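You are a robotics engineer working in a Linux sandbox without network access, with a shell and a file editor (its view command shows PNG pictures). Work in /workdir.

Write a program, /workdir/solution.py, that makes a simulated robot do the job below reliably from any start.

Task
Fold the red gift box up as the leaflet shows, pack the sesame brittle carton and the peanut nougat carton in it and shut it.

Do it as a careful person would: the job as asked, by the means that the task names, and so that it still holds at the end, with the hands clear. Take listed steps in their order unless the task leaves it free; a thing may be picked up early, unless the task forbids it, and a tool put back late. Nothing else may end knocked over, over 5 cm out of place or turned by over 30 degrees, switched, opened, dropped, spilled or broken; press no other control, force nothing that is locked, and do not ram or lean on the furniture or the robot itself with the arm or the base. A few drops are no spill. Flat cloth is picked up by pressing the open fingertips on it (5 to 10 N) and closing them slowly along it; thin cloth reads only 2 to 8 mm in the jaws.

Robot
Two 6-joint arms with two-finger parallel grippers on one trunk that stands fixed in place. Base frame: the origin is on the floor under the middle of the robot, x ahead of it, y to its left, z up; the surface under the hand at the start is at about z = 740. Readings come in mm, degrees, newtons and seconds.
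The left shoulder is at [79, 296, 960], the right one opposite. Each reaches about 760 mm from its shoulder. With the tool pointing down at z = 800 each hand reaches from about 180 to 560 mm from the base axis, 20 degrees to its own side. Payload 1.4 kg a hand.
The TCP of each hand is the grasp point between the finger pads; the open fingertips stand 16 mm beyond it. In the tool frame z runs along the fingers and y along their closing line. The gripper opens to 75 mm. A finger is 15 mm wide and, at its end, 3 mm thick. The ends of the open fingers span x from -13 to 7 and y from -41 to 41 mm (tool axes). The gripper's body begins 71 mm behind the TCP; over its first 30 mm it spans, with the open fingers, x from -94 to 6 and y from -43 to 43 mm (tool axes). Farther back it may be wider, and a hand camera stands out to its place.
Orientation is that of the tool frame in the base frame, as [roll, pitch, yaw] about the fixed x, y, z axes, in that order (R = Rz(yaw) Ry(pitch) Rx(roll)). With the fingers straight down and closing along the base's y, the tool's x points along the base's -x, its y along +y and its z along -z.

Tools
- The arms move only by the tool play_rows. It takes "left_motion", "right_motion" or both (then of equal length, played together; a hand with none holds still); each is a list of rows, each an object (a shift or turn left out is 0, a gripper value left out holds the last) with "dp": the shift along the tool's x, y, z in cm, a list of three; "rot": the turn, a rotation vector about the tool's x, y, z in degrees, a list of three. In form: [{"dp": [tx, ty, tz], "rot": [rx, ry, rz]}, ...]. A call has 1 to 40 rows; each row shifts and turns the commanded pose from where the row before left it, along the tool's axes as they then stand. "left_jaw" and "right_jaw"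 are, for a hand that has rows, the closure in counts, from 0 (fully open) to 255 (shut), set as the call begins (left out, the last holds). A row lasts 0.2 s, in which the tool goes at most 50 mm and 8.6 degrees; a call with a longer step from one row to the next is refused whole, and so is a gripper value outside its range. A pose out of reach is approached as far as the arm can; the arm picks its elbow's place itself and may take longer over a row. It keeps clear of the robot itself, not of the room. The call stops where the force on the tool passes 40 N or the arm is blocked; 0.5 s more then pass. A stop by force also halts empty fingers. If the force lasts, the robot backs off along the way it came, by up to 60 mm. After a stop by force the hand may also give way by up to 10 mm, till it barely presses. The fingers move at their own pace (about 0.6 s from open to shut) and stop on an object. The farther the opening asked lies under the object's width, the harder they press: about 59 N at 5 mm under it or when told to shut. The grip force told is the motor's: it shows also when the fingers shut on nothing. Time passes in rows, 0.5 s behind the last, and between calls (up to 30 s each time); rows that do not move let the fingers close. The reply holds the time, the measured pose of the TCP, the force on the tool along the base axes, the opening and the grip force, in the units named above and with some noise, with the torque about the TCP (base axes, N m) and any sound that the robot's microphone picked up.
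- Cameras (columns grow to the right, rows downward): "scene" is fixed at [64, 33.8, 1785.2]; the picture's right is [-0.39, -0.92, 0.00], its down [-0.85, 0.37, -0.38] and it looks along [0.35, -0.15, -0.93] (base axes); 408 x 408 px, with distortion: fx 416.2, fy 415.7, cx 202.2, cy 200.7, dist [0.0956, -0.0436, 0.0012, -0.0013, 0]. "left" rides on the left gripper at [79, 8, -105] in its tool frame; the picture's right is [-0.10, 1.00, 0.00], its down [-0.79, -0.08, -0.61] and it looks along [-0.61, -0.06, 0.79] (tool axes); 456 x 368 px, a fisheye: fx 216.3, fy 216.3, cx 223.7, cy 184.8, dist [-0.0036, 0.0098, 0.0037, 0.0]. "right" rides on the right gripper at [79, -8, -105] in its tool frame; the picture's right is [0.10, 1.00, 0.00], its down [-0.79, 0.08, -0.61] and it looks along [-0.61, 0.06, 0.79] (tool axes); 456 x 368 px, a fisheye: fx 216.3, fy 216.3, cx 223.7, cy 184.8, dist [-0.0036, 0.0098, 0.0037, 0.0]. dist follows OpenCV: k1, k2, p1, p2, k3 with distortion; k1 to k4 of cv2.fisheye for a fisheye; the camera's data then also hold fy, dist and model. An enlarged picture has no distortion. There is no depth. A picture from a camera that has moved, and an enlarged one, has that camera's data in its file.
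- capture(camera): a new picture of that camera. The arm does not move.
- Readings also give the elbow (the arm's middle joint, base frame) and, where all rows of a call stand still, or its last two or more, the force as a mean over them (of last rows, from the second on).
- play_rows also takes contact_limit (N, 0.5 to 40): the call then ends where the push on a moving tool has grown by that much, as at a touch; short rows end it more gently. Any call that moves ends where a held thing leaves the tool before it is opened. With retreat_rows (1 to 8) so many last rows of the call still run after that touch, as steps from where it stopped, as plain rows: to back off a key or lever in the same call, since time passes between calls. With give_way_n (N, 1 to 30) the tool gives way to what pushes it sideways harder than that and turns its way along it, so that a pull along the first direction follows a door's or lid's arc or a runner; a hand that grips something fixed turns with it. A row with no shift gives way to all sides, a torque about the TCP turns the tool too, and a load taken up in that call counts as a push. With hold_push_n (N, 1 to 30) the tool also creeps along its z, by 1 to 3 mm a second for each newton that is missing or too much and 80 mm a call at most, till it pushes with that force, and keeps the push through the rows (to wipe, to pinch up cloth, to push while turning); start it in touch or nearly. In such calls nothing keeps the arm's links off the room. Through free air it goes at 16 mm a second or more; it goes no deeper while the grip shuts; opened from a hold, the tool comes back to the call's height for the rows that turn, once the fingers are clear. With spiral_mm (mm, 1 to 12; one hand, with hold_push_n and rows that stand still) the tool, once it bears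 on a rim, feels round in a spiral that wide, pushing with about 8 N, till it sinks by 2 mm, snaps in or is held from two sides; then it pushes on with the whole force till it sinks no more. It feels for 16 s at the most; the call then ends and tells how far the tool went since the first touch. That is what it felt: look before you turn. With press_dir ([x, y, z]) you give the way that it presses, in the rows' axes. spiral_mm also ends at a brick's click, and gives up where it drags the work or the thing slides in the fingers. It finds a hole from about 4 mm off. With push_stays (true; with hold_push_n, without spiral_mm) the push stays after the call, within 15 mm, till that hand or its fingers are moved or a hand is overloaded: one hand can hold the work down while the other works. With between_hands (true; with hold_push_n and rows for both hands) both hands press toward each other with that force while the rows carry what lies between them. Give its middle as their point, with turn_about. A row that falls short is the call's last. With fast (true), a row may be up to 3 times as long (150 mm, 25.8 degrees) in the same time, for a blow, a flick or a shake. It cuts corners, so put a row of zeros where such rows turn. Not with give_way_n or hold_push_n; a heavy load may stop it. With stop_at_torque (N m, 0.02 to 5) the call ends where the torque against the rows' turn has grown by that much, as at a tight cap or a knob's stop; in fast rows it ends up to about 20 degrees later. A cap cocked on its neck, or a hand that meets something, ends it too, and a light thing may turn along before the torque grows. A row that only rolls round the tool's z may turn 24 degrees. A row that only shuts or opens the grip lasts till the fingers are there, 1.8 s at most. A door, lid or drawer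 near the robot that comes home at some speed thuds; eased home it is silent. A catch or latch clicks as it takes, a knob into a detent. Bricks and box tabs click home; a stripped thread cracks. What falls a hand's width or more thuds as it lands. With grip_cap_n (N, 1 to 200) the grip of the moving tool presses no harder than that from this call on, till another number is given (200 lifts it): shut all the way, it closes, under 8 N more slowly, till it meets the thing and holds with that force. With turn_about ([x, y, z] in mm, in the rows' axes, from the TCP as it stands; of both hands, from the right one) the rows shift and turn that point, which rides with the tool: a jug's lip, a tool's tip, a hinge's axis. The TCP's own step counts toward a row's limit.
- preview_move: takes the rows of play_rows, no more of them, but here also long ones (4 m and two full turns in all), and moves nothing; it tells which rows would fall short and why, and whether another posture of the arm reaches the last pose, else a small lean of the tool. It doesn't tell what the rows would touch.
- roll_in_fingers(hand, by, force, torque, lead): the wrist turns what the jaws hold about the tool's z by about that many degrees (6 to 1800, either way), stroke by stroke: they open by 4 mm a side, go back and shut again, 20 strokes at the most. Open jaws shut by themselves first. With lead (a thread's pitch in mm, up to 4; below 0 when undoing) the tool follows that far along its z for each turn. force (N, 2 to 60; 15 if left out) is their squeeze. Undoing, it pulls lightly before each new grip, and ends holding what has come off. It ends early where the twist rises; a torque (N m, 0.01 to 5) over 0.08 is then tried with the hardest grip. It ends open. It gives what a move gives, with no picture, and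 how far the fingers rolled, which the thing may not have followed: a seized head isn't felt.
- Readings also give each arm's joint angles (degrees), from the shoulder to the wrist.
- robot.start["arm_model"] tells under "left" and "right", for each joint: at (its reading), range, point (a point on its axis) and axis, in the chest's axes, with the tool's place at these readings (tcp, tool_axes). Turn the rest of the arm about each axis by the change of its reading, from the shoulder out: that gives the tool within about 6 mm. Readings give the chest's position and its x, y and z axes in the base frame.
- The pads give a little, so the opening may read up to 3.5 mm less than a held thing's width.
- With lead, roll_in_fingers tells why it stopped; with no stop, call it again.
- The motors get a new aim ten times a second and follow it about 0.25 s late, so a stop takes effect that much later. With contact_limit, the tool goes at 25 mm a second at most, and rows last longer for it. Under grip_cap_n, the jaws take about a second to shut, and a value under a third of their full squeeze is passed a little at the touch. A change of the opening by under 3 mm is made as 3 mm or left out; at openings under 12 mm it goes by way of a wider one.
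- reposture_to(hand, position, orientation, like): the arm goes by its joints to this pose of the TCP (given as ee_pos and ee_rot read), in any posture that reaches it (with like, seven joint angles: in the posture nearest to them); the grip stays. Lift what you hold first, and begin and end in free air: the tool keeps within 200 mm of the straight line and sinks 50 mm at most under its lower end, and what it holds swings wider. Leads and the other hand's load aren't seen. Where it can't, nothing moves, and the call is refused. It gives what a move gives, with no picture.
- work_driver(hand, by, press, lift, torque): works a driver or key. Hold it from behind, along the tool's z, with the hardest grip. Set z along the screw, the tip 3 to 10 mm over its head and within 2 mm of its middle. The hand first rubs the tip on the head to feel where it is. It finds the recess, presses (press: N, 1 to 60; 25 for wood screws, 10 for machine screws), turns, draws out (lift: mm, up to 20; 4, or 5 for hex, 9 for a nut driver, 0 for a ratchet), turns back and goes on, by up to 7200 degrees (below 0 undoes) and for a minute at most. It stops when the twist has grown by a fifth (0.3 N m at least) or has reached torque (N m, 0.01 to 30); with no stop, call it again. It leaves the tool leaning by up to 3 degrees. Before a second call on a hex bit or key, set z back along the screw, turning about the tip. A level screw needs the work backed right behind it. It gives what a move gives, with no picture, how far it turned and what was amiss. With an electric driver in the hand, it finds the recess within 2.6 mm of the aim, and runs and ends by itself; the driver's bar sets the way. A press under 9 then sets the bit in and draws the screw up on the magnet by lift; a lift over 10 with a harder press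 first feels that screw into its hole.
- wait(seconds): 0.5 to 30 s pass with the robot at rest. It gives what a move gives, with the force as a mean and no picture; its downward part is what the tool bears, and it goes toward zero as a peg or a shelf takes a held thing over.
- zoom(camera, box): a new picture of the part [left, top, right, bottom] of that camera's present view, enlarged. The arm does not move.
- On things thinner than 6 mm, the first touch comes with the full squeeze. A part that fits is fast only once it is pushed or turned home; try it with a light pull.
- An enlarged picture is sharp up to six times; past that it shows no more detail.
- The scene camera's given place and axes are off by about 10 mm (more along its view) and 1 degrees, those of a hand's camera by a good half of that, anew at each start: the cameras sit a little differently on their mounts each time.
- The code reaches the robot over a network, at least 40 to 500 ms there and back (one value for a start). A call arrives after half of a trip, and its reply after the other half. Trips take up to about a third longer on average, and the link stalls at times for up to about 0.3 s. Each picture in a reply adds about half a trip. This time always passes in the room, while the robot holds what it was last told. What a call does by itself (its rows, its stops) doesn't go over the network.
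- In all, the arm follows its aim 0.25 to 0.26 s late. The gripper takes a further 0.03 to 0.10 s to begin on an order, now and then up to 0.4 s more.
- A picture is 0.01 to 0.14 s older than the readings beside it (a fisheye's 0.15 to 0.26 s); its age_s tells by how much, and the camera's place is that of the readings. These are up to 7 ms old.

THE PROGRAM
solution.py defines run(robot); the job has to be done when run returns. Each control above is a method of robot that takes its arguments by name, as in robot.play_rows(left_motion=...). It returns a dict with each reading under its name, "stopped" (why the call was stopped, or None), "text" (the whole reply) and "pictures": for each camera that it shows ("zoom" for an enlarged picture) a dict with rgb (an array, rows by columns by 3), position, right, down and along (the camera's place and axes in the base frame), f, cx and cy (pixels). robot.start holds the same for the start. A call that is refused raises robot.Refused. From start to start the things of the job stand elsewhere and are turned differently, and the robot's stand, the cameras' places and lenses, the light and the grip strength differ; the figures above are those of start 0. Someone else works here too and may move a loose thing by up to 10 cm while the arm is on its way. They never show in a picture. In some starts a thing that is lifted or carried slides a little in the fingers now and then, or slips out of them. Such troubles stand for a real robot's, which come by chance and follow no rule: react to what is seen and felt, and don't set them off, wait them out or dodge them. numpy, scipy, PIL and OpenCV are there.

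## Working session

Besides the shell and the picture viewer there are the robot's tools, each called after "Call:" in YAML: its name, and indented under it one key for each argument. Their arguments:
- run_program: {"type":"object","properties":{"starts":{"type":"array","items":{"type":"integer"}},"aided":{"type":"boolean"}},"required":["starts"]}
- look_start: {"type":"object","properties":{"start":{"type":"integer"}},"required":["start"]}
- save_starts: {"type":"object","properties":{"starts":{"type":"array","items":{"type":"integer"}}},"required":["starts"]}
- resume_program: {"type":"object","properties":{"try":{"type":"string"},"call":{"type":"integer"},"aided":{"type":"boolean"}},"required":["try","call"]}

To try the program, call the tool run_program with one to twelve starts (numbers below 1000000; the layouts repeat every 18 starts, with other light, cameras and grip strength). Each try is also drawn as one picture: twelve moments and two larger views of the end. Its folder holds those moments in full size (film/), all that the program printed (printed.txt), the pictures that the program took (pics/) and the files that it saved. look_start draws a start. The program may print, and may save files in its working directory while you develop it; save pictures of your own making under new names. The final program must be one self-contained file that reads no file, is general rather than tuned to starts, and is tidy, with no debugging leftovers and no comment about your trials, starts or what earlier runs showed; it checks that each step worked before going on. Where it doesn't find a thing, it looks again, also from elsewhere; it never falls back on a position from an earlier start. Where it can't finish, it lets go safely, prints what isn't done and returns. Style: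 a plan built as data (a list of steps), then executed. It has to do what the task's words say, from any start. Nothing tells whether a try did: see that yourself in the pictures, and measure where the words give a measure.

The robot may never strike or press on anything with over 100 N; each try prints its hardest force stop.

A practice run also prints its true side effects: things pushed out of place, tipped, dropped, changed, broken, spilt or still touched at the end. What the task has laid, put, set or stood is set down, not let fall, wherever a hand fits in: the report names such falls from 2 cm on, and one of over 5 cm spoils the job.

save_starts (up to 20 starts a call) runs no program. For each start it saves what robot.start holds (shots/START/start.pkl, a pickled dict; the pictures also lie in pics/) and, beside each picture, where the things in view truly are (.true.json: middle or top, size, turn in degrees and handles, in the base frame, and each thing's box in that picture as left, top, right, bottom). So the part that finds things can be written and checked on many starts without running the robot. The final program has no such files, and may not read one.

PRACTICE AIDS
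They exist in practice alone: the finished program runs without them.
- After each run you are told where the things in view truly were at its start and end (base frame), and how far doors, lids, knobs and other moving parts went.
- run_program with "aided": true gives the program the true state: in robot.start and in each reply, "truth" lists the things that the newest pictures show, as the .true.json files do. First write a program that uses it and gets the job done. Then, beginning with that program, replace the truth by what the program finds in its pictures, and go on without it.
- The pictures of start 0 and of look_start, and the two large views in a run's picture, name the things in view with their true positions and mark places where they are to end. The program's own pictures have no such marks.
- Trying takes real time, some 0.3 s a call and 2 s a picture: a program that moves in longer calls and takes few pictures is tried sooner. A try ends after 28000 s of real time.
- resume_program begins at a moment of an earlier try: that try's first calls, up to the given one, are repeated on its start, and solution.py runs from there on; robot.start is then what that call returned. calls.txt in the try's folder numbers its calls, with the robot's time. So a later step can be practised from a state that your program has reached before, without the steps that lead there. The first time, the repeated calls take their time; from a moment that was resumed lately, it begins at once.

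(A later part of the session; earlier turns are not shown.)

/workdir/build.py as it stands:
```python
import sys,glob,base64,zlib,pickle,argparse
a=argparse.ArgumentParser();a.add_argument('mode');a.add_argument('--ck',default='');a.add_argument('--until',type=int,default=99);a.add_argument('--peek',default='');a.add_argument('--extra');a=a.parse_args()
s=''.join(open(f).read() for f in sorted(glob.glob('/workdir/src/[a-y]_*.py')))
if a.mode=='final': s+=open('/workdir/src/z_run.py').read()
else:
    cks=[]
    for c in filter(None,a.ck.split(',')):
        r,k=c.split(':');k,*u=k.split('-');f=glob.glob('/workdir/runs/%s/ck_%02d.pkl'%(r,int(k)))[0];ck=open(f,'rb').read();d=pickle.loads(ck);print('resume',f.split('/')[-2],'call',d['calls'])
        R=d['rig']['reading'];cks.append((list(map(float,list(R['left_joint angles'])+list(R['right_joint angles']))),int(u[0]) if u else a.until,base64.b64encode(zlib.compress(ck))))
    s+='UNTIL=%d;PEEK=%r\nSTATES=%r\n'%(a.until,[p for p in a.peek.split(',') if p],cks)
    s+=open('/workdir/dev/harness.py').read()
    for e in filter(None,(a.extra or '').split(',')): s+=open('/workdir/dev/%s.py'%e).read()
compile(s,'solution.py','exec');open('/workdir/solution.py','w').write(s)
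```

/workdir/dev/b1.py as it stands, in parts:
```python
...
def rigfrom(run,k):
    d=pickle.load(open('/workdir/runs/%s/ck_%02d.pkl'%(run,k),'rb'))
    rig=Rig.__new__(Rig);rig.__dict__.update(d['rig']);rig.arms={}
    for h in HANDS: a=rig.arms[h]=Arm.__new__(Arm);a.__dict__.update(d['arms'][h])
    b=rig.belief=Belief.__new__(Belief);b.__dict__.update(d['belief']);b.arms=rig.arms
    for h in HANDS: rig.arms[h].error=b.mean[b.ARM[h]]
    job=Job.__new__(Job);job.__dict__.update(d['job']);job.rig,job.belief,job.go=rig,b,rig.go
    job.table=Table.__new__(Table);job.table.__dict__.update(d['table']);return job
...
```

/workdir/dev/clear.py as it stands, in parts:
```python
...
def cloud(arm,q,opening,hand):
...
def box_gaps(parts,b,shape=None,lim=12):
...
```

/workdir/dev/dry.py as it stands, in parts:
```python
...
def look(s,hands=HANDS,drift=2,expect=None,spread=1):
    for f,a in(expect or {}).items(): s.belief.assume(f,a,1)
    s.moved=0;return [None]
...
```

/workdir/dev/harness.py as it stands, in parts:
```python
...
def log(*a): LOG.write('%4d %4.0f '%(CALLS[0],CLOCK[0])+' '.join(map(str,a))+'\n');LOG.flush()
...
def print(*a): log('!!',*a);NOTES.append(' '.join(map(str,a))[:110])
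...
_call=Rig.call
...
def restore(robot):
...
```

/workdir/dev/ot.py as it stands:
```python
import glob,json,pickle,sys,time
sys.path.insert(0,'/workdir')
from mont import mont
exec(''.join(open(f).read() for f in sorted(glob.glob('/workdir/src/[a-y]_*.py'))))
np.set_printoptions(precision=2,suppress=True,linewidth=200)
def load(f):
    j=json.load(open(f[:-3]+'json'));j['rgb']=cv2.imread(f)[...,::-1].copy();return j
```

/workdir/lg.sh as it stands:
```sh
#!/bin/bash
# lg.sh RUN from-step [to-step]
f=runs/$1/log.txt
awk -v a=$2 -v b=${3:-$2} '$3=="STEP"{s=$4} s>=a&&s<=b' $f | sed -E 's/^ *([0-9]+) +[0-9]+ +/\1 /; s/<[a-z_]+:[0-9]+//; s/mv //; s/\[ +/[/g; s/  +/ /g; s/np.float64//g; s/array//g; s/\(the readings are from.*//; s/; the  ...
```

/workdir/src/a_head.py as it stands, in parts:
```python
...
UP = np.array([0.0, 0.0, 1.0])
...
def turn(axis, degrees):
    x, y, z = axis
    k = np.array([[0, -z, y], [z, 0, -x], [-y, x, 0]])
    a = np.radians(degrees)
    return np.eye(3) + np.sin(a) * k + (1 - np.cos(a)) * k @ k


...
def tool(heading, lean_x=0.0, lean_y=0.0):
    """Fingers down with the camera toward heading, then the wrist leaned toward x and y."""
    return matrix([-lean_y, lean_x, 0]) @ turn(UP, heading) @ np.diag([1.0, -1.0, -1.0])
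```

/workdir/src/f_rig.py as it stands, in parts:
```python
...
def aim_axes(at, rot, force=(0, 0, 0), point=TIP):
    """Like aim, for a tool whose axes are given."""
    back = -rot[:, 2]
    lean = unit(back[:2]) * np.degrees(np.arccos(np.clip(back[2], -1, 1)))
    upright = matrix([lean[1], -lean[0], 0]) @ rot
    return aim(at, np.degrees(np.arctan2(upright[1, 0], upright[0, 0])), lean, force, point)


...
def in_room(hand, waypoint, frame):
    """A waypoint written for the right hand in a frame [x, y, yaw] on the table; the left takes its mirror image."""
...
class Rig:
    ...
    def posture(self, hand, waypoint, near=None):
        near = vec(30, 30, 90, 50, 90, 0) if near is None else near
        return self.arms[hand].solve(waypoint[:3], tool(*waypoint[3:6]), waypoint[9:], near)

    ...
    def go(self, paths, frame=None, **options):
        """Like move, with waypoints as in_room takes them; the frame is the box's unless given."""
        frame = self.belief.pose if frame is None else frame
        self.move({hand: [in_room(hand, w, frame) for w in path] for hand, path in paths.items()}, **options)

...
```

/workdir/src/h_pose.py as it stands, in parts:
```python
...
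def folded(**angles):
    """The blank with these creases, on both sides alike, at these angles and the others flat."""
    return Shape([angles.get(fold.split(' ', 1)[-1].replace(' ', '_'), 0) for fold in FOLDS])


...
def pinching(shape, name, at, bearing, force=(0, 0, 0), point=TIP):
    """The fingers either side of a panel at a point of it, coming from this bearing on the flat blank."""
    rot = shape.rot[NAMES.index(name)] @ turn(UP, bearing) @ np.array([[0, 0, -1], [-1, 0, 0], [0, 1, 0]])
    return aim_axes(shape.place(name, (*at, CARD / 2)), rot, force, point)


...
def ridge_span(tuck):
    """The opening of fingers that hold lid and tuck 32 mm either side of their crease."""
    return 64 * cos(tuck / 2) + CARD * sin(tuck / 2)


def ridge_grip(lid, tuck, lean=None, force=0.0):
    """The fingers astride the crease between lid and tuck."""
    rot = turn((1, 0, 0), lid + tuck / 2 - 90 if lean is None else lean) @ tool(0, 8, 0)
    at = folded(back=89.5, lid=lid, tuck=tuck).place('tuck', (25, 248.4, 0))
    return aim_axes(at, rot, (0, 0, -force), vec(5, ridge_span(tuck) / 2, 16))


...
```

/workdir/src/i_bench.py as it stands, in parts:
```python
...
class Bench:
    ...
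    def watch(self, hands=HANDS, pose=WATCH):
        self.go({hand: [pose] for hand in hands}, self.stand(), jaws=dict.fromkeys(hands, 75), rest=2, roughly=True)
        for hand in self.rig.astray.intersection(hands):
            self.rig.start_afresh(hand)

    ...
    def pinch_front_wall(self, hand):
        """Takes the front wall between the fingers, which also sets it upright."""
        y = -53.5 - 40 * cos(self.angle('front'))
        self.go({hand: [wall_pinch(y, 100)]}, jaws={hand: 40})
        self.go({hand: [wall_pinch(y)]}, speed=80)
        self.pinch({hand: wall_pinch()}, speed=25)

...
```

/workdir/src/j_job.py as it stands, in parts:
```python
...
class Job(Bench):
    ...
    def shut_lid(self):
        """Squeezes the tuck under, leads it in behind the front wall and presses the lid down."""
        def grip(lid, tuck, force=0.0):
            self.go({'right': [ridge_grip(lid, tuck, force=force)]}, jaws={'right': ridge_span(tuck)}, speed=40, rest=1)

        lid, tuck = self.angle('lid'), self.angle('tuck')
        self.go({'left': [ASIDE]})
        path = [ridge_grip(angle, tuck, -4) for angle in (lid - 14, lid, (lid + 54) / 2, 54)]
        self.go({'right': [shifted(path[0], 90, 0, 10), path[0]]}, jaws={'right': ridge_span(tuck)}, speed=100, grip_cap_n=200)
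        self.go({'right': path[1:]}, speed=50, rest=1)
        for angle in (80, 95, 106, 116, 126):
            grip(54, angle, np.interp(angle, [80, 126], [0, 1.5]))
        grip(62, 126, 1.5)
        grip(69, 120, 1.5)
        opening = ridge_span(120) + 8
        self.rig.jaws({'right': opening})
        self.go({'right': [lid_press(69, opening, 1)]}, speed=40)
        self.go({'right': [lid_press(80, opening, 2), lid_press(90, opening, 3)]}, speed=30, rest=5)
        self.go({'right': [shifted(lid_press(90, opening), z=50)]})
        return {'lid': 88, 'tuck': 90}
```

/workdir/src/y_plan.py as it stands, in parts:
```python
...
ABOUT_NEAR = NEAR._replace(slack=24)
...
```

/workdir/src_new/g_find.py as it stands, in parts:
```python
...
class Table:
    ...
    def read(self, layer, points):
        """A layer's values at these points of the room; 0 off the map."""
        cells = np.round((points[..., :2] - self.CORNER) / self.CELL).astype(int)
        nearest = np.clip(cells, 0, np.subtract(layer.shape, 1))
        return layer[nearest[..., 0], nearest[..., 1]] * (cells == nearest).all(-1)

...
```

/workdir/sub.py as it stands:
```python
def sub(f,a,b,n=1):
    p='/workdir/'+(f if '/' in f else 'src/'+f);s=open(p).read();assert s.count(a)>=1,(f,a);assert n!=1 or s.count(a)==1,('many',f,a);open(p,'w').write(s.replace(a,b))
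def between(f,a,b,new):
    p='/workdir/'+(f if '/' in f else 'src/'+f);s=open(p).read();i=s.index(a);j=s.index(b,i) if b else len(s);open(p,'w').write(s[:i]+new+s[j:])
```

```bash
cd /workdir; W=200 ./lg.sh 072_start5 16 19 | grep -E "look|STEP|!!|shut_lid|grip" | head -70; echo; W=200 ./lg.sh 072_start13 18 19 | grep -E "look|STEP|!!|shut_lid|grip" ;  W=200 ./lg.sh 072_start3 18 19 | grep -E "look|STEP|!!|shut_lid|grip"
```

```text
597 STEP 16 fold the wings
610 look lr 0.89 [340. -7.9 274.4] (342 -5 -85) lid=-11/-16 lw=56/53 rw=58/57
610 STEP 17 fold the tuck
612 look arrange:1411 lr 0.88 [340.4 -7.6 274.3] (342 -5 -85) lid=-12/-16 lw=55/53 rw=58/57
622 look arrange:1416 lr 0.84 [346.3 -0.9 270.4] (348 1 -89) lid=-12/-16 lw=55/53 rw=59/57
632 look lr 0.94 [346.5 -0.4 270.7] (349 2 -89) tuck=54/55 lw=54/53 rw=55/57
632 STEP 18 lead the wings into the box
639 look lr 0.91 [342.9 -0.5 270.8] (346 1 -89) lid=40/37 tuck=54/54 lw=91/87
639 STEP 19 shut the lid
640 shut_lid:1775 l[-260 -50 190] d[1 -1 -4] F[0 -2 -1] o74.9 
642 shut_lid:1777 r[21 6 159] d[-1 -1 -2] F[4 -3 0] o57.6 
644 shut_lid:1778 r[21 -32 111] d[2 0 0] F[-3 4 1] o57.6 
646 grip:1772 r[21 -29 102] d[2 -4 0] F[-2 2 0] o49.9 
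648 grip:1772 r[21 -26 99] d[3 -7 -2] F[-2 2 0] o44.9 
650 grip:1772 r[21 -23 98] d[4 -6 -3] F[-1 1 0] o39.8 
652 grip:1772 r[21 -21 97] d[4 -8 -6] F[-2 1 1] o34.8 
654 grip:1772 r[21 -18 97] d[5 -7 -6] F[-2 1 1] o31.2 
656 grip:1772 r[21 -23 86] d[4 -6 -5] F[0 0 2] o31.2 
658 grip:1772 r[21 -27 76] d[5 -5 -7] F[1 0 2] o34.3 
660 shut_lid:1784 r[21 -27 76] d[5 -5 -7] F[0 -1 2] o41.0 
662 shut_lid:1785 r[11 -34 87] d[6 1 -4] F[2 -3 0] o41.3 
664 shut_lid:1786 r[11 -39 61] d[5 0 1] F[1 1 6] o41.3 
666 shut_lid:1787 r[11 -39 111] d[3 2 -2] F[1 0 -1] o41.3 
670 look lr 0.91 [357.8 2.7 276.7] (361 5 -83) lid=65/62 tuck=42/44 lw=92/88
670 !! again shut the lid
671 shut_lid:1775 l[-260 -50 190] d[-1 0 -5] F[1 -2 -1] o74.9 
673 shut_lid:1777 r[21 -29 122] d[0 0 -4] F[4 -4 -1] o60.0 
675 shut_lid:1778 r[21 -32 117] d[1 1 -2] F[1 -2 0] o60.0 
677 grip:1772 r[21 -29 102] d[2 -2 -2] F[-1 2 1] o49.9 
679 grip:1772 r[21 -26 99] d[2 -5 -2] F[-2 2 0] o43.9 
681 grip:1772 r[21 -23 98] d[3 -7 -6] F[-2 1 1] o40.1 
683 grip:1772 r[21 -21 97] d[4 -8 -6] F[-1 1 0] o35.0 
685 grip:1772 r[21 -18 97] d[5 -8 -8] F[-1 1 0] o30.0 
687 grip:1772 r[21 -23 86] d[4 -6 -8] F[-1 1 0] o30.0 
689 grip:1772 r[21 -27 76] d[4 -5 -6] F[0 0 1] o33.1 
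691 shut_lid:1784 r[21 -27 76] d[4 -5 -8] F[1 -1 2] o41.0 
693 shut_lid:1785 r[11 -34 87] d[4 -1 -5] F[2 -4 0] o41.0 
695 shut_lid:1786 r[11 -39 61] d[4 -1 1] F[0 3 8] o41.0 
697 shut_lid:1787 r[11 -39 111] d[1 2 0] F[-3 2 0] o41.0 
701 look lr 0.93 [369.5 4.2 281. ] (373 6 -79) lid=67/64 tuck=42/44 lw=93/88
705 !! shut the lid: the peanut nougat carton is not where it was
711 look find_box:1220 lr 0.94 [369.7 3.5 280.9] (373 6 -79) lid=67/64 tuck=42/44 lw=101/88* rw=96/88*
723 !! shut the lid: the peanut nougat carton was not found
726 look find_box:1220 lr 0.94 [369.8 3.5 281.1] (373 6 -79) lid=67/64 tuck=42/44 lw=107/88* rw=100/88*

680 STEP 18 lead the wings into the box
682 look arrange:1411 lr 0.88 [338.1 -7.5 269.9] (349 -9 -90) lid=-10/-14 tuck=61/64 lw=54/54 rw=50/50
692 look arrange:1416 lr 0.88 [345.7 -2.1 270.3] (356 -3 -90) lid=-10/-14 tuck=61/64 lw=53/54 rw=50/50
699 look lr 0.91 [343.3 -3.6 269.9] (353 -4 -90) lid=44/41 tuck=61/64
699 STEP 19 shut the lid
700 shut_lid:1775 l[-260 -50 190] d[0 -1 -2] F[1 -3 -1] o75.1 
702 shut_lid:1777 r[21 -2 149] d[1 -1 -4] F[3 -4 -2] o56.1 
704 shut_lid:1778 r[21 -32 107] d[-1 -1 -1] F[-2 3 0] o56.1 
706 grip:1772 r[21 -29 102] d[0 -3 -1] F[-2 1 0] o50.0 
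708 grip:1772 r[21 -26 99] d[1 -5 -2] F[-2 1 1] o44.2 
710 grip:1772 r[21 -23 98] d[1 -6 -3] F[-2 2 1] o39.4 
712 grip:1772 r[21 -21 97] d[3 -6 -5] F[-4 2 1] o35.4 
714 grip:1772 r[21 -18 97] d[2 -7 -6] F[-1 -1 2] o30.9 
716 grip:1772 r[21 -23 86] d[2 -7 -6] F[0 1 3] o30.9 
718 grip:1772 r[21 -27 76] d[2 -4 -4] F[0 0 3] o34.3 
720 shut_lid:1784 r[21 -27 76] d[2 -1 -2] F[0 0 4] o41.1 
722 shut_lid:1785 r[11 -34 87] d[2 -4 -5] F[2 -3 0] o41.1 
724 shut_lid:1786 r[11 -39 61] d[1 -2 -3] F[0 2 5] o41.5 
726 shut_lid:1787 r[11 -39 111] d[-2 -2 -3] F[3 -1 -2] o41.1 
730 look lr 0.87 [341.3 -3.1 269.7] (352 -4 -90) 
554 STEP 18 lead the wings into the box
561 look lr 0.92 [347.2 1.1 273.1] (355 4 -87) lid=40/37 tuck=62/62 lw=92/87 rw=92/87
561 STEP 19 shut the lid
562 shut_lid:1775 l[-260 -50 190] d[0 -2 -2] F[0 -2 -1] o75.0 
564 shut_lid:1777 r[21 5 154] d[1 -1 0] F[4 -5 -1] o56.0 
566 shut_lid:1778 r[21 -32 107] d[2 0 3] F[-3 3 0] o56.0 
568 grip:1772 r[21 -29 102] d[3 -1 3] F[-1 2 1] o49.9 
570 grip:1772 r[21 -26 99] d[3 -3 1] F[0 0 0] o44.2 
572 grip:1772 r[21 -23 98] d[4 -4 1] F[-1 2 0] o39.4 
574 grip:1772 r[21 -21 97] d[5 -7 -1] F[-1 0 2] o35.5 
576 grip:1772 r[21 -18 97] d[5 -6 -2] F[0 2 1] o30.6 
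578 grip:1772 r[21 -23 86] d[6 -4 -1] F[1 -2 4] o30.7 
580 grip:1772 r[21 -27 76] d[5 -1 1] F[0 0 3] o33.9 
582 shut_lid:1784 r[21 -27 76] d[5 -2 -2] F[0 1 1] o41.9 
584 shut_lid:1785 r[11 -34 87] d[7 -2 -1] F[3 -3 0] o41.9 
586 shut_lid:1786 r[11 -39 61] d[6 -2 -2] F[1 1 3] o41.9 
588 shut_lid:1787 r[11 -39 111] d[3 -1 1] F[-3 4 -1] o41.9 
592 look lr 0.95 [354.8 1.7 275.3] (363 5 -84) lw=92/89 rw=92/89
```

```bash
cd /workdir; W=200 ./lg.sh 072_start13 12 | head -24; grep -n "reposture" runs/072_start1/calls.txt | head -3; sed -n 236,242p runs/072_start1/calls.txt | cut -c1-150
cat > dev/m1.py <<'E'
def run(robot):
    job,k=restore(robot);rig=job.rig;job.place=ABOUT_NEAR
    if k==19: return lid_trial(job)
    def J(c,cap,rest=5):
        r=_call(rig,'play_rows',right_motion=[{}]*rest,right_jaw=c,grip_cap_n=cap);return '%d/%d:%.1f,%.0f'%(c,cap,r['right_opening'],r['right_grip_force'])
    try:
        job.pinch_front_wall('right')
        for seq in [[(255,5),(255,5),(252,5),(255,5),(255,200),(252,200),(255,200),(255,6),(255,6)]]*4+[[(c,200) for c in(245,248,250,251,252,253,254,255)]]*2+[[(c,200),(c,200)] for c in(250,251,252,253,254,252,253)]+[[(255,200),(255,6),(255,6)]]*5+[[(235,200),(255,5),(255,5)]]*4+[[(c,6),(c,6)] for c in (252,252,253,253,250,250)]:
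            J(173,200,4);log(' '.join(J(*s) for s in seq))
    except Exception: log(traceback.format_exc())
def lid_trial(job):
    try:
        e=job.shut_lid();job.watch();job.look(drift=4,expect=e)
    except Exception: log(traceback.format_exc())
E
python3 - <<'E'
from sub import *
sub('j_job.py',"""        def grip(lid, tuck, force=0.0):
            self.go({'right': [ridge_grip(lid, tuck, force=force)]}, jaws={'right': ridge_span(tuck)}, speed=40, rest=1)
""","""        def grip(lid, tuck, force=0.0):
            pose = ridge_grip(lid, tuck, min(lid + tuck / 2 - 90, 40), force)
            self.go({'right': [pose]}, jaws={'right': ridge_span(tuck)}, speed=40, rest=1)
""")
sub('j_job.py',"""        for angle in (80, 95, 106, 116, 126):
            grip(54, angle, np.interp(angle, [80, 126], [0, 1.5]))
        grip(62, 126, 1.5)
        grip(69, 120, 1.5)
""","""        for angle in (80, 95, 106, 116, 126, 136, 146):
            grip(54, angle, np.interp(angle, [80, 126], [0, 1.5]))
        for lid, tuck in ((62, 146), (69, 146), (69, 133), (69, 120)):
            grip(lid, tuck, 1.5)
""")
sub('h_pose.py',"def ridge_grip(lid, tuck, lean=None, force=0.0):","def ridge_grip(lid, tuck, lean, force=0.0):")
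sub('h_pose.py',"lid + tuck / 2 - 90 if lean is None else lean","lean")
E
bash dev/dry2.sh 352,0,0/335,-15,0 shut; python3 build.py dev --ck 072_start13:6,072_start5:19,072_start3:19 --peek shut_lid,grip --extra m1
```

```text
492 STEP 12 roll the left inner wall in
493 take:1291 r[260 -50 190] d[-1 0 -3] F[0 -1 0] o75.1 
494 take:1292 l[-230 -50 150] d[0 -2 -2] F[0 -1 0] o74.8 
495 take:1295 l[-236 -83 108] d[1 -1 1] F[0 2 -1] o61.9 
496 carton take:1298 peanut 1 (([258.8, 237.6, 90. ]), (18.0)) ([271.0, 238.0, 749.0], 90.0, 0)
497 take:1295 l[-237 -83 48] d[1 -2 -1] F[1 -1 2] o61.9 
498 carton take:1298 peanut 1 (([260.3, 236.9, 90.2]), (18.0)) ([271.0, 238.0, 749.0], 90.0, 0)
499 take:1309 l[-236 -82 35] d[1 -3 -1] F[0 0 2] o61.9 
500 take:1310 l[-236 -82 7] d[0 -4 -1] F[1 1 2] o61.9 
501 take:1312 l[-236 -82 7] d[1 -4 -2] F[0 -1 2] o37.1 g16 
502 carry:1321 l[-236 -82 39] d[1 -2 0] F[1 1 -3] o37.1 g16 
503 carry:1321 l[-89 199 39] d[-1 -5 -4] F[-4 -8 -1] o37.1 g16 
504 carry:1321 l[-89 199 15] d[0 -2 0] F[1 1 1] o37.1 g16 
505 carry:1321 l[-89 199 7] d[-1 -6 -3] F[0 -1 0] o37.1 g16 
506 set_down:1331 l[-89 199 7] d[0 -3 -5] F[2 2 0] o47.9 
507 set_down:1332 l[-89 199 107] d[0 -1 -1] F[-3 -5 -2] o47.9 
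508 set_down:1333 l[-89 199 107] d[0 0 0] F[-2 -3 0] o75.1 
509 carton find_carton:1231 peanut 1 (([539.2, 96.9, 149.7]), (18.0)) ([546.0, 97.0, 749.0], 149.0, 0)
510 clear:1373 l[-230 -50 150] d[1 0 1] F[1 3 -1] o75.1 
511 watch:1185 l[-150 -40 150] d[1 -2 0] F[1 1 0] o75.1 r[150 -40 150] d[-2 1 0] F[0 2 0] o75.1 
512 pinch_front_wall:1456 r[46 -55 100] d[1 -2 -5] F[2 -2 0] o40.1 
513 pinch_front_wall:1457 r[46 -55 37] d[0 -1 -3] F[1 -1 2] o40.1 
514 pinch:1448 r[46 -54 37] d[2 -1 -5] F[1 -2 1] o0.0 g43 
514 !! roll the left inner wall in: the right fingers missed the card
238:238 494.1 s reposture_to
239:239 495.1 s reposture_to
246:246 513.9 s reposture_to
236 491.8 s play_rows
237 493.0 s play_rows
238 494.1 s reposture_to
239 495.1 s reposture_to
240 500.8 s play_rows
241 502.6 s play_rows
242 504.4 s play_rows
=== box 352.0 0.0 0.0
=== box 335.0 -15.0 0.0
resume 072_start13 call 386
resume 072_start5 call 639
resume 072_start3 call 561
```

Call:
resume_program:
  try: "072_start13"
  call: 386
  aided: true

```text
start 13: the program ran to its end; ended at 1064 s after 136 calls; force stops 0; side effects: gift box front is still touched; picture: runs/073_start13/film.png
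truly, at the start (base frame, mm): red gift box middle [319.0, -81.0, 741.0], turned -74.0 degrees; sesame brittle carton middle [369.0, 101.0, 750.0], turned 148.0 degrees; red gift box inside top [323.0, -80.0, 742.0], turned -74.0 degrees; peanut nougat carton middle [555.0, 172.0, 749.0], turned 89.0 degrees; red gift box right outer wall middle [349.0, -185.0, 741.0], turned to -0.0 degrees (shut 90.0, open 0.0); red gift box right wall top middle [357.0, -215.0, 741.0], turned to -0.0 degrees (shut 90.0, open 0.0); red gift box right back ear middle [424.0, -155.0, 741.0], turned to 0.0 degrees (shut 90.0, open 0.0); red gift box right inner wall middle [366.0, -244.0, 741.0], turned to -0.0 degrees (shut 90.0, open 0.0); red gift box right front ear middle [269.0, -199.0, 741.0], turned to -0.0 degrees (shut 90.0, open 0.0); red gift box back wall middle [398.0, -59.0, 741.0], turned to 0.0 degrees (shut 90.0, open 0.0); red gift box front wall middle [240.0, -104.0, 741.0], turned to -0.0 degrees (shut 90.0, open 0.0); red gift box right lid wing middle [503.0, -124.0, 741.0], turned to 0.0 degrees (shut 90.0, open 0.0); red gift box lid middle [476.0, -36.0, 741.0], turned to -0.0 degrees (shut 90.0, open 0.0); purple lead middle [322.0, 450.0, 742.0]; red gift box left outer wall middle [289.0, 22.0, 741.0], turned to -0.0 degrees (shut 90.0, open 0.0); red gift box left back ear middle [369.0, 36.0, 741.0], turned to 0.0 degrees (shut 90.0, open 0.0)
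truly, at the end (base frame, mm): red gift box middle [406.0, -4.0, 741.0], turned -88.0 degrees; sesame brittle carton middle [534.0, 192.0, 749.0], turned 150.0 degrees; red gift box inside top [410.0, -4.0, 742.0], turned -88.0 degrees; peanut nougat carton middle [271.0, 238.0, 749.0], turned 90.0 degrees; red gift box right front ear middle [356.0, -105.0, 768.0], turned to -0.6 degrees (shut 90.0, open 0.0); red gift box front wall middle [352.0, -6.0, 770.0], turned to 89.9 degrees (shut 90.0, open 0.0); red gift box right outer wall middle [410.0, -112.0, 741.0], turned to 0.0 degrees (shut 90.0, open 0.0); red gift box right wall top middle [411.0, -143.0, 741.0], turned to -0.1 degrees (shut 90.0, open 0.0); red gift box back wall middle [467.0, -2.0, 769.0], turned to 75.4 degrees (shut 90.0, open 0.0); red gift box right back ear middle [476.0, -100.0, 766.0], turned to -16.3 degrees (shut 90.0, open 0.0); red gift box right inner wall middle [412.0, -174.0, 741.0], turned to 0.0 degrees (shut 90.0, open 0.0); red gift box left front ear middle [349.0, 93.0, 768.0], turned to -0.7 degrees (shut 90.0, open 0.0); red gift box right lid wing middle [500.0, -91.0, 847.0], turned to 22.9 degrees (shut 90.0, open 0.0); red gift box lid middle [503.0, -1.0, 841.0], turned to -19.0 degrees (shut 90.0, open 0.0); red gift box left inner wall middle [400.0, 165.0, 741.0], turned to 0.3 degrees (shut 90.0, open 0.0); red gift box left lid wing middle [500.0, 91.0, 842.0], turned to 0.1 degrees (shut 90.0, open 0.0)
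truly, parts that move: red gift box right outer wall turns from 90 (shut) to 0 (open) degrees: -0 at the start, -0 to 0.8 on the way, 0 at the end; red gift box right wall top turns from 90 (shut) to 0 (open) degrees: -0 at the start, -0.1 to 0.3 on the way, -0.1 at the end; red gift box right back ear turns from 90 (shut) to 0 (open) degrees: 0 at the start, -36.4 to 0.3 on the way, -16.3 at the end; red gift box right inner wall turns from 90 (shut) to 0 (open) degrees: -0 at the start, -0 to 0.1 on the way, 0 at the end; red gift box right front ear turns from 90 (shut) to 0 (open) degrees: -0 at the start, -8.8 to 0.2 on the way, -0.6 at the end; red gift box back wall turns from 90 (shut) to 0 (open) degrees: 0 at the start, -0.4 to 92.1 on the way, 75.4 at the end; red gift box front wall turns from 90 (shut) to 0 (open) degrees: -0 at the start, -0 to 145.3 on the way, 89.9 at the end; red gift box right lid wing turns from 90 (shut) to 0 (open) degrees: 0 at the start, 0 to 44.3 on the way, 22.9 at the end
```

Call:
resume_program:
  try: "072_start5"
  call: 639
  aided: true

```text
start 5: the program ran to its end; ended at 1247 s after 39 calls; force stops 2, the hardest at 40 N; side effects: none; picture: runs/074_start5/film.png
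truly, at the start (base frame, mm): red gift box middle [349.0, -107.0, 741.0], turned -79.0 degrees; sesame brittle carton middle [383.0, 131.0, 750.0], turned -133.0 degrees; red gift box inside top [353.0, -106.0, 742.0], turned -79.0 degrees; peanut nougat carton middle [559.0, 123.0, 749.0], turned 86.0 degrees; red gift box right outer wall middle [371.0, -212.0, 741.0], turned to -0.0 degrees (shut 90.0, open 0.0); red gift box right wall top middle [377.0, -243.0, 741.0], turned to -0.0 degrees (shut 90.0, open 0.0); red gift box right front ear middle [290.0, -220.0, 741.0], turned to -0.0 degrees (shut 90.0, open 0.0); purple lead middle [372.0, 450.0, 742.0]; red gift box right inner wall middle [383.0, -273.0, 741.0], turned to -0.0 degrees (shut 90.0, open 0.0); red gift box front wall middle [269.0, -123.0, 741.0], turned to -0.0 degrees (shut 90.0, open 0.0); red gift box right back ear middle [448.0, -188.0, 741.0], turned to 0.0 degrees (shut 90.0, open 0.0); red gift box back wall middle [430.0, -90.0, 741.0], turned to 0.0 degrees (shut 90.0, open 0.0); purple flat plug middle [491.0, 472.0, 745.0], turned -90.0 degrees; purple round plug middle [492.0, 428.0, 746.0], turned -90.0 degrees; green lead middle [372.0, 340.0, 742.0]; red gift box right lid wing middle [529.0, -164.0, 741.0], turned to 0.0 degrees (shut 90.0, open 0.0)
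truly, at the end (base frame, mm): red gift box middle [369.0, 6.0, 741.0], turned -81.0 degrees; peanut nougat carton middle [358.0, 3.0, 751.0], turned 98.0 degrees; red gift box left lid wing middle [352.0, 74.0, 803.0], turned to 88.3 degrees (shut 90.0, open 0.0); red gift box left wall top middle [356.0, 81.0, 799.0], turned to 87.5 degrees (shut 90.0, open 0.0); red gift box right lid wing middle [375.0, -65.0, 803.0], turned to 88.3 degrees (shut 90.0, open 0.0); red gift box right wall top middle [381.0, -70.0, 799.0], turned to 88.1 degrees (shut 90.0, open 0.0); red gift box left outer wall middle [356.0, 83.0, 770.0], turned to 89.5 degrees (shut 90.0, open 0.0); red gift box left inner wall middle [357.0, 78.0, 771.0], turned to 91.8 degrees (shut 90.0, open 0.0); red gift box tuck flap middle [304.0, -5.0, 836.0], turned to 45.6 degrees (shut 90.0, open 0.0); red gift box right outer wall middle [382.0, -72.0, 770.0], turned to 89.5 degrees (shut 90.0, open 0.0); red gift box right inner wall middle [381.0, -67.0, 771.0], turned to 91.2 degrees (shut 90.0, open 0.0); red gift box lid middle [374.0, 6.0, 822.0], turned to 62.6 degrees (shut 90.0, open 0.0); red gift box front wall middle [317.0, -3.0, 770.0], turned to 91.1 degrees (shut 90.0, open 0.0); green lead middle [372.0, 340.0, 742.0]; green round plug middle [492.0, 318.0, 746.0], turned -90.0 degrees; green flat plug middle [491.0, 362.0, 745.0], turned -90.0 degrees
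truly, parts that move: red gift box right outer wall turns from 90 (shut) to 0 (open) degrees: -0 at the start, -2.7 to 90.5 on the way, 89.5 at the end; red gift box right wall top turns from 90 (shut) to 0 (open) degrees: -0 at the start, -0.3 to 103.7 on the way, 88.1 at the end; red gift box right front ear turns from 90 (shut) to 0 (open) degrees: -0 at the start, -5.3 to 160.3 on the way, 89.5 at the end; red gift box right inner wall turns from 90 (shut) to 0 (open) degrees: -0 at the start, -0 to 104.1 on the way, 91.2 at the end; red gift box front wall turns from 90 (shut) to 0 (open) degrees: -0 at the start, -0 to 142.5 on the way, 91.1 at the end; red gift box right back ear turns from 90 (shut) to 0 (open) degrees: 0 at the start, -45.2 to 163 on the way, 89.5 at the end; red gift box back wall turns from 90 (shut) to 0 (open) degrees: 0 at the start, -0.2 to 91.3 on the way, 91 at the end; red gift box right lid wing turns from 90 (shut) to 0 (open) degrees: 0 at the start, 0 to 108.4 on the way, 88.3 at the end
```

```bash
cd /workdir; W=200 ./lg.sh 072_start13 11 12 | grep -E "look|STEP|!!|pinch" | head -20; cat runs/073*/log.txt | cut -c1-200; W=200 ./lg.sh 074_start5 0 99
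```

```text
477 STEP 11 raise the left side wall
478 pinch_front_wall:1456 r[46 -57 100] d[2 -1 -4] F[3 -2 1] o40.1 
479 pinch_front_wall:1457 r[46 -57 37] d[0 -1 -3] F[0 -1 2] o40.1 
480 pinch:1448 r[46 -54 37] d[0 -2 -3] F[1 -3 0] o1.4 g55 
481 look raise_side_wall:1628 l 0.95 [346.8 1.8 271.3] (358 2 -89) front=86/90 back=74/75 lid=-17 lfe=84/84 lbe=84/82 ro=45/46 rt=3/7 ri=8/1* rfe=83/87 rbe=86/84 rw=24/23
492 look lr 0.95 [346.8 2.3 271.2] (358 1 -89) back=74 lid=-17 lo=46/46 lt=3/7 li=8/1* lfe=82/84 lbe=84/82 ro=45/45 rt=0/7* ri=10/1* rfe=82/84 rbe=86/84 rw=23/23
492 STEP 12 roll the left inner wall in
512 pinch_front_wall:1456 r[46 -55 100] d[1 -2 -5] F[2 -2 0] o40.1 
513 pinch_front_wall:1457 r[46 -55 37] d[0 -1 -3] F[1 -1 2] o40.1 
514 pinch:1448 r[46 -54 37] d[2 -1 -5] F[1 -2 1] o0.0 g43 
514 !! roll the left inner wall in: the right fingers missed the card
520 look find_box:1220 lr 0.91 [398.2 -57.5 238.1] (409 -60 -122) back=74/75 lid=-17/-18 lo=43 lt=10 li=3/1 lfe=82/84 lbe=84 ro=45/43 rt=1/7* ri=3/1 rfe=82/84 rbe=85/84 rw=22/23
522 look arrange:1411 lr 0.93 [398.4 -57.4 238.1] (409 -60 -122) back=74/75 lid=-17/-18 lo=43 lt=11 li=3/1 lfe=82/84 lbe=84 ro=45/43 rt=1/7* rfe=82/84 rbe=85/84 rw=22/23
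523 pinch_front_wall:1456 r[46 -55 100] d[1 -1 -5] F[3 -1 1] o40.1 
524 pinch_front_wall:1457 r[46 -55 37] d[0 0 -3] F[0 -1 2] o40.1 
525 pinch:1448 r[46 -54 37] d[0 -2 -3] F[2 -2 1] o1.4 g56 
532 look arrange:1416 lr 0.87 [352.3 -56.8 269.9] (363 -58 -90) back=75 lid=-17 lo=45/45 lt=4/7 li=6/1 lfe=82/84 lbe=84/82 ro=44/43 rt=2/7 ri=2/1 rfe=80/84 rbe=85/84 rw=23/23
534 look arrange:1411 lr 0.87 [352.2 -56.4 270. ] (363 -58 -90) back=75 lid=-18 lo=45/45 lt=3/7 li=8/1* lfe=81/84 lbe=84/82 ro=43/43 rt=2/7 ri=2/1 rfe=79/84* rbe=85/84 rw=22/23
535 pinch_front_wall:1456 r[46 -56 100] d[1 -2 -5] F[3 -4 0] o40.1 
536 pinch_front_wall:1457 r[46 -56 37] d[-1 -2 -2] F[1 2 2] o40.1 
 387  801   mv pinch_front_wall:1456  r[ 46 -58 100] d[ 2 -2 -2] F[ 3 -3  1] o40.1  
 388  803   mv pinch_front_wall:1457  r[ 46 -58  37] d[ 0 -1  0] F[1 1 2] o40.1  
 389  805   mv pinch:1448<pinch_front_wall:1458  r[ 46 -54  37] d[ 1 -2 -1] F[ 1 -3  0] o1.7 g56  
 389  805 255/5:1.7,20 255/5:1.7,20 252/5:1.7,20 255/5:1.7,20 255/200:1.7,20 252/200:1.7,19 255/200:1.7,20 255/6:1.7,20 255/6:1.7,20
 389  805 255/5:2.0,7 255/5:2.0,7 252/5:2.0,7 255/5:2.0,7 255/200:1.7,56 252/200:1.7,56 255/200:1.7,56 255/6:2.0,8 255/6:2.0,8
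 389  805 255/5:1.7,34 255/5:1.7,33 252/5:1.7,33 255/5:1.7,34 255/200:1.7,34 252/200:1.7,34 255/200:1.7,34 255/6:1.7,34 255/6:1.7,34
 389  805 255/5:2.0,7 255/5:2.0,7 252/5:2.0,7 255/5:2.0,7 255/200:1.7,56 252/200:1.7,56 255/200:1.7,56 255/6:2.0,8 255/6:2.0,8
 389  805 245/200:3.7,0 248/200:2.0,3 250/200:2.0,3 251/200:2.0,3 252/200:2.0,3 253/200:2.0,3 254/200:2.0,4 255/200:2.0,4
 389  805 245/200:2.0,0 248/200:2.0,0 250/200:1.7,57 251/200:1.7,56 252/200:1.7,56 253/200:1.7,56 254/200:1.7,56 255/200:1.7,56
 389  805 250/200:2.0,5 250/200:2.0,5
 389  805 251/200:1.7,56 251/200:1.7,56
 389  805 252/200:1.7,56 252/200:1.7,56
 389  805 253/200:1.7,56 253/200:1.7,56
 389  805 254/200:1.7,56 254/200:1.7,56
 389  805 252/200:1.7,56 252/200:1.7,56
 389  805 253/200:1.7,56 253/200:1.7,56
 389  805 255/200:1.7,56 255/6:2.0,8 255/6:2.0,8
 389  805 255/200:1.7,56 255/6:2.0,8 255/6:2.0,8
 389  805 255/200:1.7,56 255/6:2.0,8 255/6:2.0,8
 389  805 255/200:1.7,56 255/6:2.0,8 255/6:2.0,8
 389  805 255/200:1.7,56 255/6:2.0,8 255/6:2.0,8
 389  805 235/200:5.8,0 255/5:1.7,34 255/5:1.7,34
 389  805 235/200:5.4,0 255/5:2.0,7 255/5:2.0,7
 389  805 235/200:5.8,0 255/5:1.7,34 255/5:1.7,34
 389  805 235/200:5.4,0 255/5:2.0,7 255/5:2.0,8
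 389  805 252/6:1.7,34 252/6:1.7,34
 389  805 252/6:2.0,7 252/6:2.0,8
 389  805 253/6:2.0,4 253/6:2.0,4
 389  805 253/6:1.7,33 253/6:1.7,32
 389  805 250/6:1.7,38 250/6:1.7,38
 389  805 250/6:1.7,39 250/6:1.7,39
640 shut_lid:1776 l[-260 -50 190] d[1 0 -4] F[-1 -1 -2] o74.9 
641 peek lid=37 tuck=54 lw=87 rw=87 (346 1 -89)
642 shut_lid:1778 r[21 6 159] d[-1 0 -2] F[3 -3 -1] o57.6 
643 peek lid=37 tuck=54 lw=87 rw=87 (346 1 -89)
644 shut_lid:1779 r[21 -32 111] d[2 0 -1] F[-2 3 0] o57.6 
645 peek lid=50 tuck=64 (346 1 -89)
646 grip:1773 r[21 -29 102] d[2 -3 0] F[-4 3 1] o49.9 
647 peek lid=54 tuck=74 (345 1 -90)
648 grip:1773 r[21 -26 99] d[2 -6 -2] F[-2 1 1] o43.9 
649 peek lid=59 tuck=79 (346 1 -90)
650 grip:1773 r[21 -23 98] d[3 -8 -3] F[-2 1 1] o40.1 
651 peek lid=61 tuck=82 (349 2 -88)
652 grip:1773 r[21 -21 97] d[4 -7 -6] F[-2 2 1] o35.0 
653 peek lid=64 tuck=75 (357 3 -85)
654 grip:1773 r[21 -18 97] d[5 -8 -7] F[-2 0 0] o30.2 
655 peek lid=66 tuck=76 (360 3 -84)
656 grip:1773 r[21 -15 97] d[5 -8 -8] F[-1 0 0] o25.2 
657 peek lid=68 tuck=75 (364 4 -83)
658 grip:1773 r[21 -13 97] d[6 -6 -6] F[-1 1 0] o20.2 
659 peek lid=69 tuck=68 (369 5 -81)
660 grip:1773 r[21 -17 87] d[6 -5 -8] F[0 0 2] o20.2 
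661 peek lid=75 tuck=68 (369 5 -81)
662 grip:1773 r[21 -19 77] d[5 -4 -7] F[1 0 2] o20.2 
663 peek lid=80 tuck=65 (369 5 -80)
664 grip:1773 r[21 -23 76] d[5 -3 -7] F[-1 1 1] o27.4 
665 peek lid=79 tuck=61 (369 6 -80)
666 grip:1773 r[21 -27 76] d[4 -3 -6] F[0 1 -1] o33.4 
667 peek lid=78 tuck=56 (369 5 -81)
668 shut_lid:1785 r[21 -27 76] d[3 -4 -5] F[0 0 -1] o41.3 
669 peek lid=77 tuck=56 (369 6 -81)
670 shut_lid:1786 r[11 -34 87] d[6 0 -4] F[5 -3 1] o41.3 
671 peek lid=76 tuck=55 (369 6 -81)
672 shut_lid:1787 r[11 -39 61] d[5 0 1] F[1 1 6] o41.3 
673 peek tuck=46 (369 6 -81)
674 shut_lid:1788 r[11 -39 111] d[2 2 -3] F[0 0 -2] o41.3 
675 peek lid=63 tuck=46 (369 6 -81)
676 watch:1185 l[-150 -40 150] d[1 1 1] F[0 2 1] o74.9 r[150 -40 150] d[1 -1 0] F[-1 2 0] o74.9 
678 look lr 0.94 [365.4 3.9 278.7] (369 6 -81) lid=66/63 tuck=44/46 lw=92/88
```

```bash
cd /workdir; cat > /tmp/a.py <<'E'
exec(open('/workdir/dev/b1.py').read().split("if __name__")[0])
j=rigfrom('072_start5',17);a=j.rig.arms['right'];a.error[:]=0;g=j.rig;b=j.belief;b.mean[b.BOX]=352,0,-90
for flip in(0,1):
 for bearing in(0,12,25,40,55):
  o=[]
  for lid,t in((-15,0),(-10,30),(-18,60),(-30,90),(-42,112),(-55,130),(-45,130),(-30,130),(-45,145),(-30,145),(-15,145)):
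    S=folded(back=89.5,lid=lid,tuck=t,wing=55);w=pinching(S,'tuck',(42,244),bearing)
    if flip: w=aim_axes(w[:3],tool(*w[3:6])@turn(UP,180))
    w=in_room('right',w,b.pose);q,ok=g.posture('right',w);r=np.minimum(q-a.limits[:,0],a.limits[:,1]-q)
    C=cloud(a,q,2,'right');G=box_gaps(C,b,S,5);G={k:v for k,v in G.items() if k[1]!='tuck'}
    o.append('%d/%d:%s%s'%(lid,t,'J%d=%d'%(r.argmin()+1,r.min()) if ok else 'X',''.join('[%s-%s %d]'%(k[0][:3],k[1][-5:],v) for k,v in list(G.items())[:1])))
  print(flip,bearing,' '.join(o))
E
python3 /tmp/a.py; W=200 ./lg.sh 072_start5 17;  W=200 ./lg.sh 072_start13 17 | tail -12
```

```text
0 0 -15/0:J5=7 -10/30:J5=9 -18/60:J4=7 -30/90:J4=2[fin- wing 1] -42/112:J4=0[fin- wing 0] -55/130:J4=0[fin- wing 0] -45/130:J4=0[fin- wing 0] -30/130:J4=0[fin- wing 0] -45/145:J4=0[fin- wing 0] -30/145:X[tip-lid 2] -15/145:X[tip-lid 2]
0 12 -15/0:J5=11 -10/30:J5=19 -18/60:J5=22 -30/90:J4=19[fin- wing 1] -42/112:J4=8[fin- wing 0] -55/130:J4=2[fin- wing 0] -45/130:J4=0[fin- wing 0] -30/130:J4=0[fin- wing 0] -45/145:J4=0[fin- wing 0] -30/145:X[tip-lid 4] -15/145:X[tip-lid 0]
0 25 -15/0:J5=22 -10/30:J5=33 -18/60:J3=34 -30/90:J3=27 -42/112:J4=11[fin- wing 0] -55/130:J4=2[fin- wing 0] -45/130:J4=0[fin- wing 0] -30/130:J4=0[fin- wing 0] -45/145:J4=0[fin- wing 0] -30/145:X[fin- wing 0] -15/145:X[tip-lid 0]
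0 40 -15/0:J4=23 -10/30:J5=50 -18/60:J3=37 -30/90:J3=26 -42/112:J4=15 -55/130:J4=3[fin- wing 0] -45/130:J4=0[fin- wing 0] -30/130:X[fin- wing 4] -45/145:X[fin- wing 0] -30/145:X[fin- wing 0] -15/145:X[tip-lid 4]
0 55 -15/0:J4=5 -10/30:J6=59 -18/60:J3=43 -30/90:J3=30 -42/112:J4=22 -55/130:J4=8 -45/130:J4=0 -30/130:X -45/145:X -30/145:X -15/145:X
1 0 -15/0:J5=0[fin-lid 4] -10/30:J6=0[fin-lid 2] -18/60:J6=0[fin-lid 1] -30/90:J6=0[fin-lid 1] -42/112:J6=6[tip-lid 2] -55/130:J5=6[tip-lid 0] -45/130:J5=6[tip-lid 0] -30/130:J5=7[tip-lid 0] -45/145:J5=6[tip-lid 0] -30/145:J5=7[tip-lid 0] -15/145:J5=8[tip-lid 0]
1 12 -15/0:J6=0 -10/30:J6=0 -18/60:J6=3[fin- wing 3] -30/90:J6=12[fin- wing 0] -42/112:J6=17[fin-lid 4] -55/130:J4=16[tip-lid 2] -45/130:J4=8[tip-lid 2] -30/130:J4=0[tip-lid 2] -45/145:J4=0[tip-lid 0] -30/145:J4=0[tip-lid 0] -15/145:J4=0[tip-lid 0]
1 25 -15/0:J6=1 -10/30:J6=4 -18/60:J6=10 -30/90:J6=16[fin- wing 1] -42/112:J4=18[fin- wing 0] -55/130:J4=12[tip- wing 3] -45/130:J4=2[tip- wing 3] -30/130:J4=0[tip- wing 3] -45/145:J4=0[tip-lid 3] -30/145:J4=0[tip-lid 4] -15/145:X[tip-lid 3]
1 40 -15/0:J6=7 -10/30:J6=7 -18/60:J6=11 -30/90:J6=16[fin- wing 4] -42/112:J4=17[fin- wing 0] -55/130:J4=8[fin- wing 0] -45/130:J4=0[fin- wing 0] -30/130:J4=0[fin- wing 0] -45/145:J4=0[tip- wing 2] -30/145:X[tip- wing 2] -15/145:X[tip- wing 2]
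1 55 -15/0:J6=7 -10/30:J6=5 -18/60:J6=9 -30/90:J6=14 -42/112:J4=18[fin- wing 0] -55/130:J4=6[fin- wing 0] -45/130:J4=0[fin- wing 0] -30/130:X[fin- wing 0] -45/145:X[fin- wing 0] -30/145:X[fin- wing 0] -15/145:X[tip- wing 4]
610 STEP 17 fold the tuck
612 look arrange:1411 lr 0.88 [340.4 -7.6 274.3] (342 -5 -85) lid=-12/-16 lw=55/53 rw=58/57
613 pinch_front_wall:1456 r[46 -54 100] d[3 0 -4] F[1 0 1] o40.1 
614 pinch_front_wall:1457 r[46 -54 37] d[2 0 -3] F[1 0 2] o40.1 
615 pinch:1448 r[46 -54 37] d[2 0 -3] F[0 0 1] o1.4 g58 
616 pull:1469 r[35 -45 39] d[3 -4 -3] F[2 -2 0] o1.4 g58 
617 free_front_wall:1461 r[46 -54 37] d[2 -2 -1] F[0 -1 2] o39.6 
618 free_front_wall:1462 r[46 -54 105] d[1 1 1] F[-1 2 -1] o39.6 
619 watch:1185 r[150 -40 150] d[2 2 -1] F[-1 2 0] o74.9 
620 watch:1185 l[-150 -40 150] d[-1 0 -3] F[0 -1 -1] o74.9 r[150 -40 150] d[2 2 -1] F[-1 2 1] o74.9 
622 look arrange:1416 lr 0.84 [346.3 -0.9 270.4] (348 1 -89) lid=-12/-16 lw=55/53 rw=59/57
623 fold_tuck:1744 r[42 83 188] d[3 -1 -1] F[0 3 0] o29.5 
624 pinch:1448 r[42 83 188] d[3 -1 -2] F[0 1 0] o1.2 g58 
625 fold_tuck:1746 r[42 99 146] d[2 4 7] F[0 -1 4] o1.2 g58 
627 fold_tuck:1750 r[42 39 178] d[2 0 0] F[-1 4 0] o1.2 g58 
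628 fold_tuck:1751 r[42 39 178] d[2 0 0] F[0 2 -2] o30.0 
629 fold_tuck:1752 r[152 9 178] d[0 3 1] F[-1 2 -2] o30.0 
630 watch:1185 l[-150 -40 150] d[2 0 2] F[0 2 -1] o74.9 r[150 -40 150] d[1 -1 -4] F[0 -2 -1] o74.6 
632 look lr 0.94 [346.5 -0.4 270.7] (349 2 -89) tuck=54/55 lw=54/53 rw=55/57
670 STEP 17 fold the tuck
671 fold_tuck:1744 r[42 80 189] d[0 -1 -4] F[2 4 0] o29.6 
672 pinch:1448 r[42 80 189] d[0 -1 -3] F[0 1 1] o1.0 g56 
673 fold_tuck:1746 r[42 99 146] d[-1 1 1] F[1 -1 5] o1.0 g56 
675 fold_tuck:1750 r[42 39 178] d[0 1 0] F[0 3 0] o1.0 g56 
676 fold_tuck:1751 r[42 39 178] d[1 0 0] F[0 2 0] o30.3 
677 fold_tuck:1752 r[152 9 178] d[-1 0 0] F[-1 3 -2] o30.3 
678 watch:1185 l[-150 -40 150] d[1 -1 0] F[0 3 0] o75.1 r[150 -40 150] d[0 -2 -4] F[1 -2 -1] o74.8 
680 look lr 0.88 [338. -7.6 270. ] (349 -9 -90) lid=-10/-14 tuck=61/64 lw=53/54 rw=50/50
```

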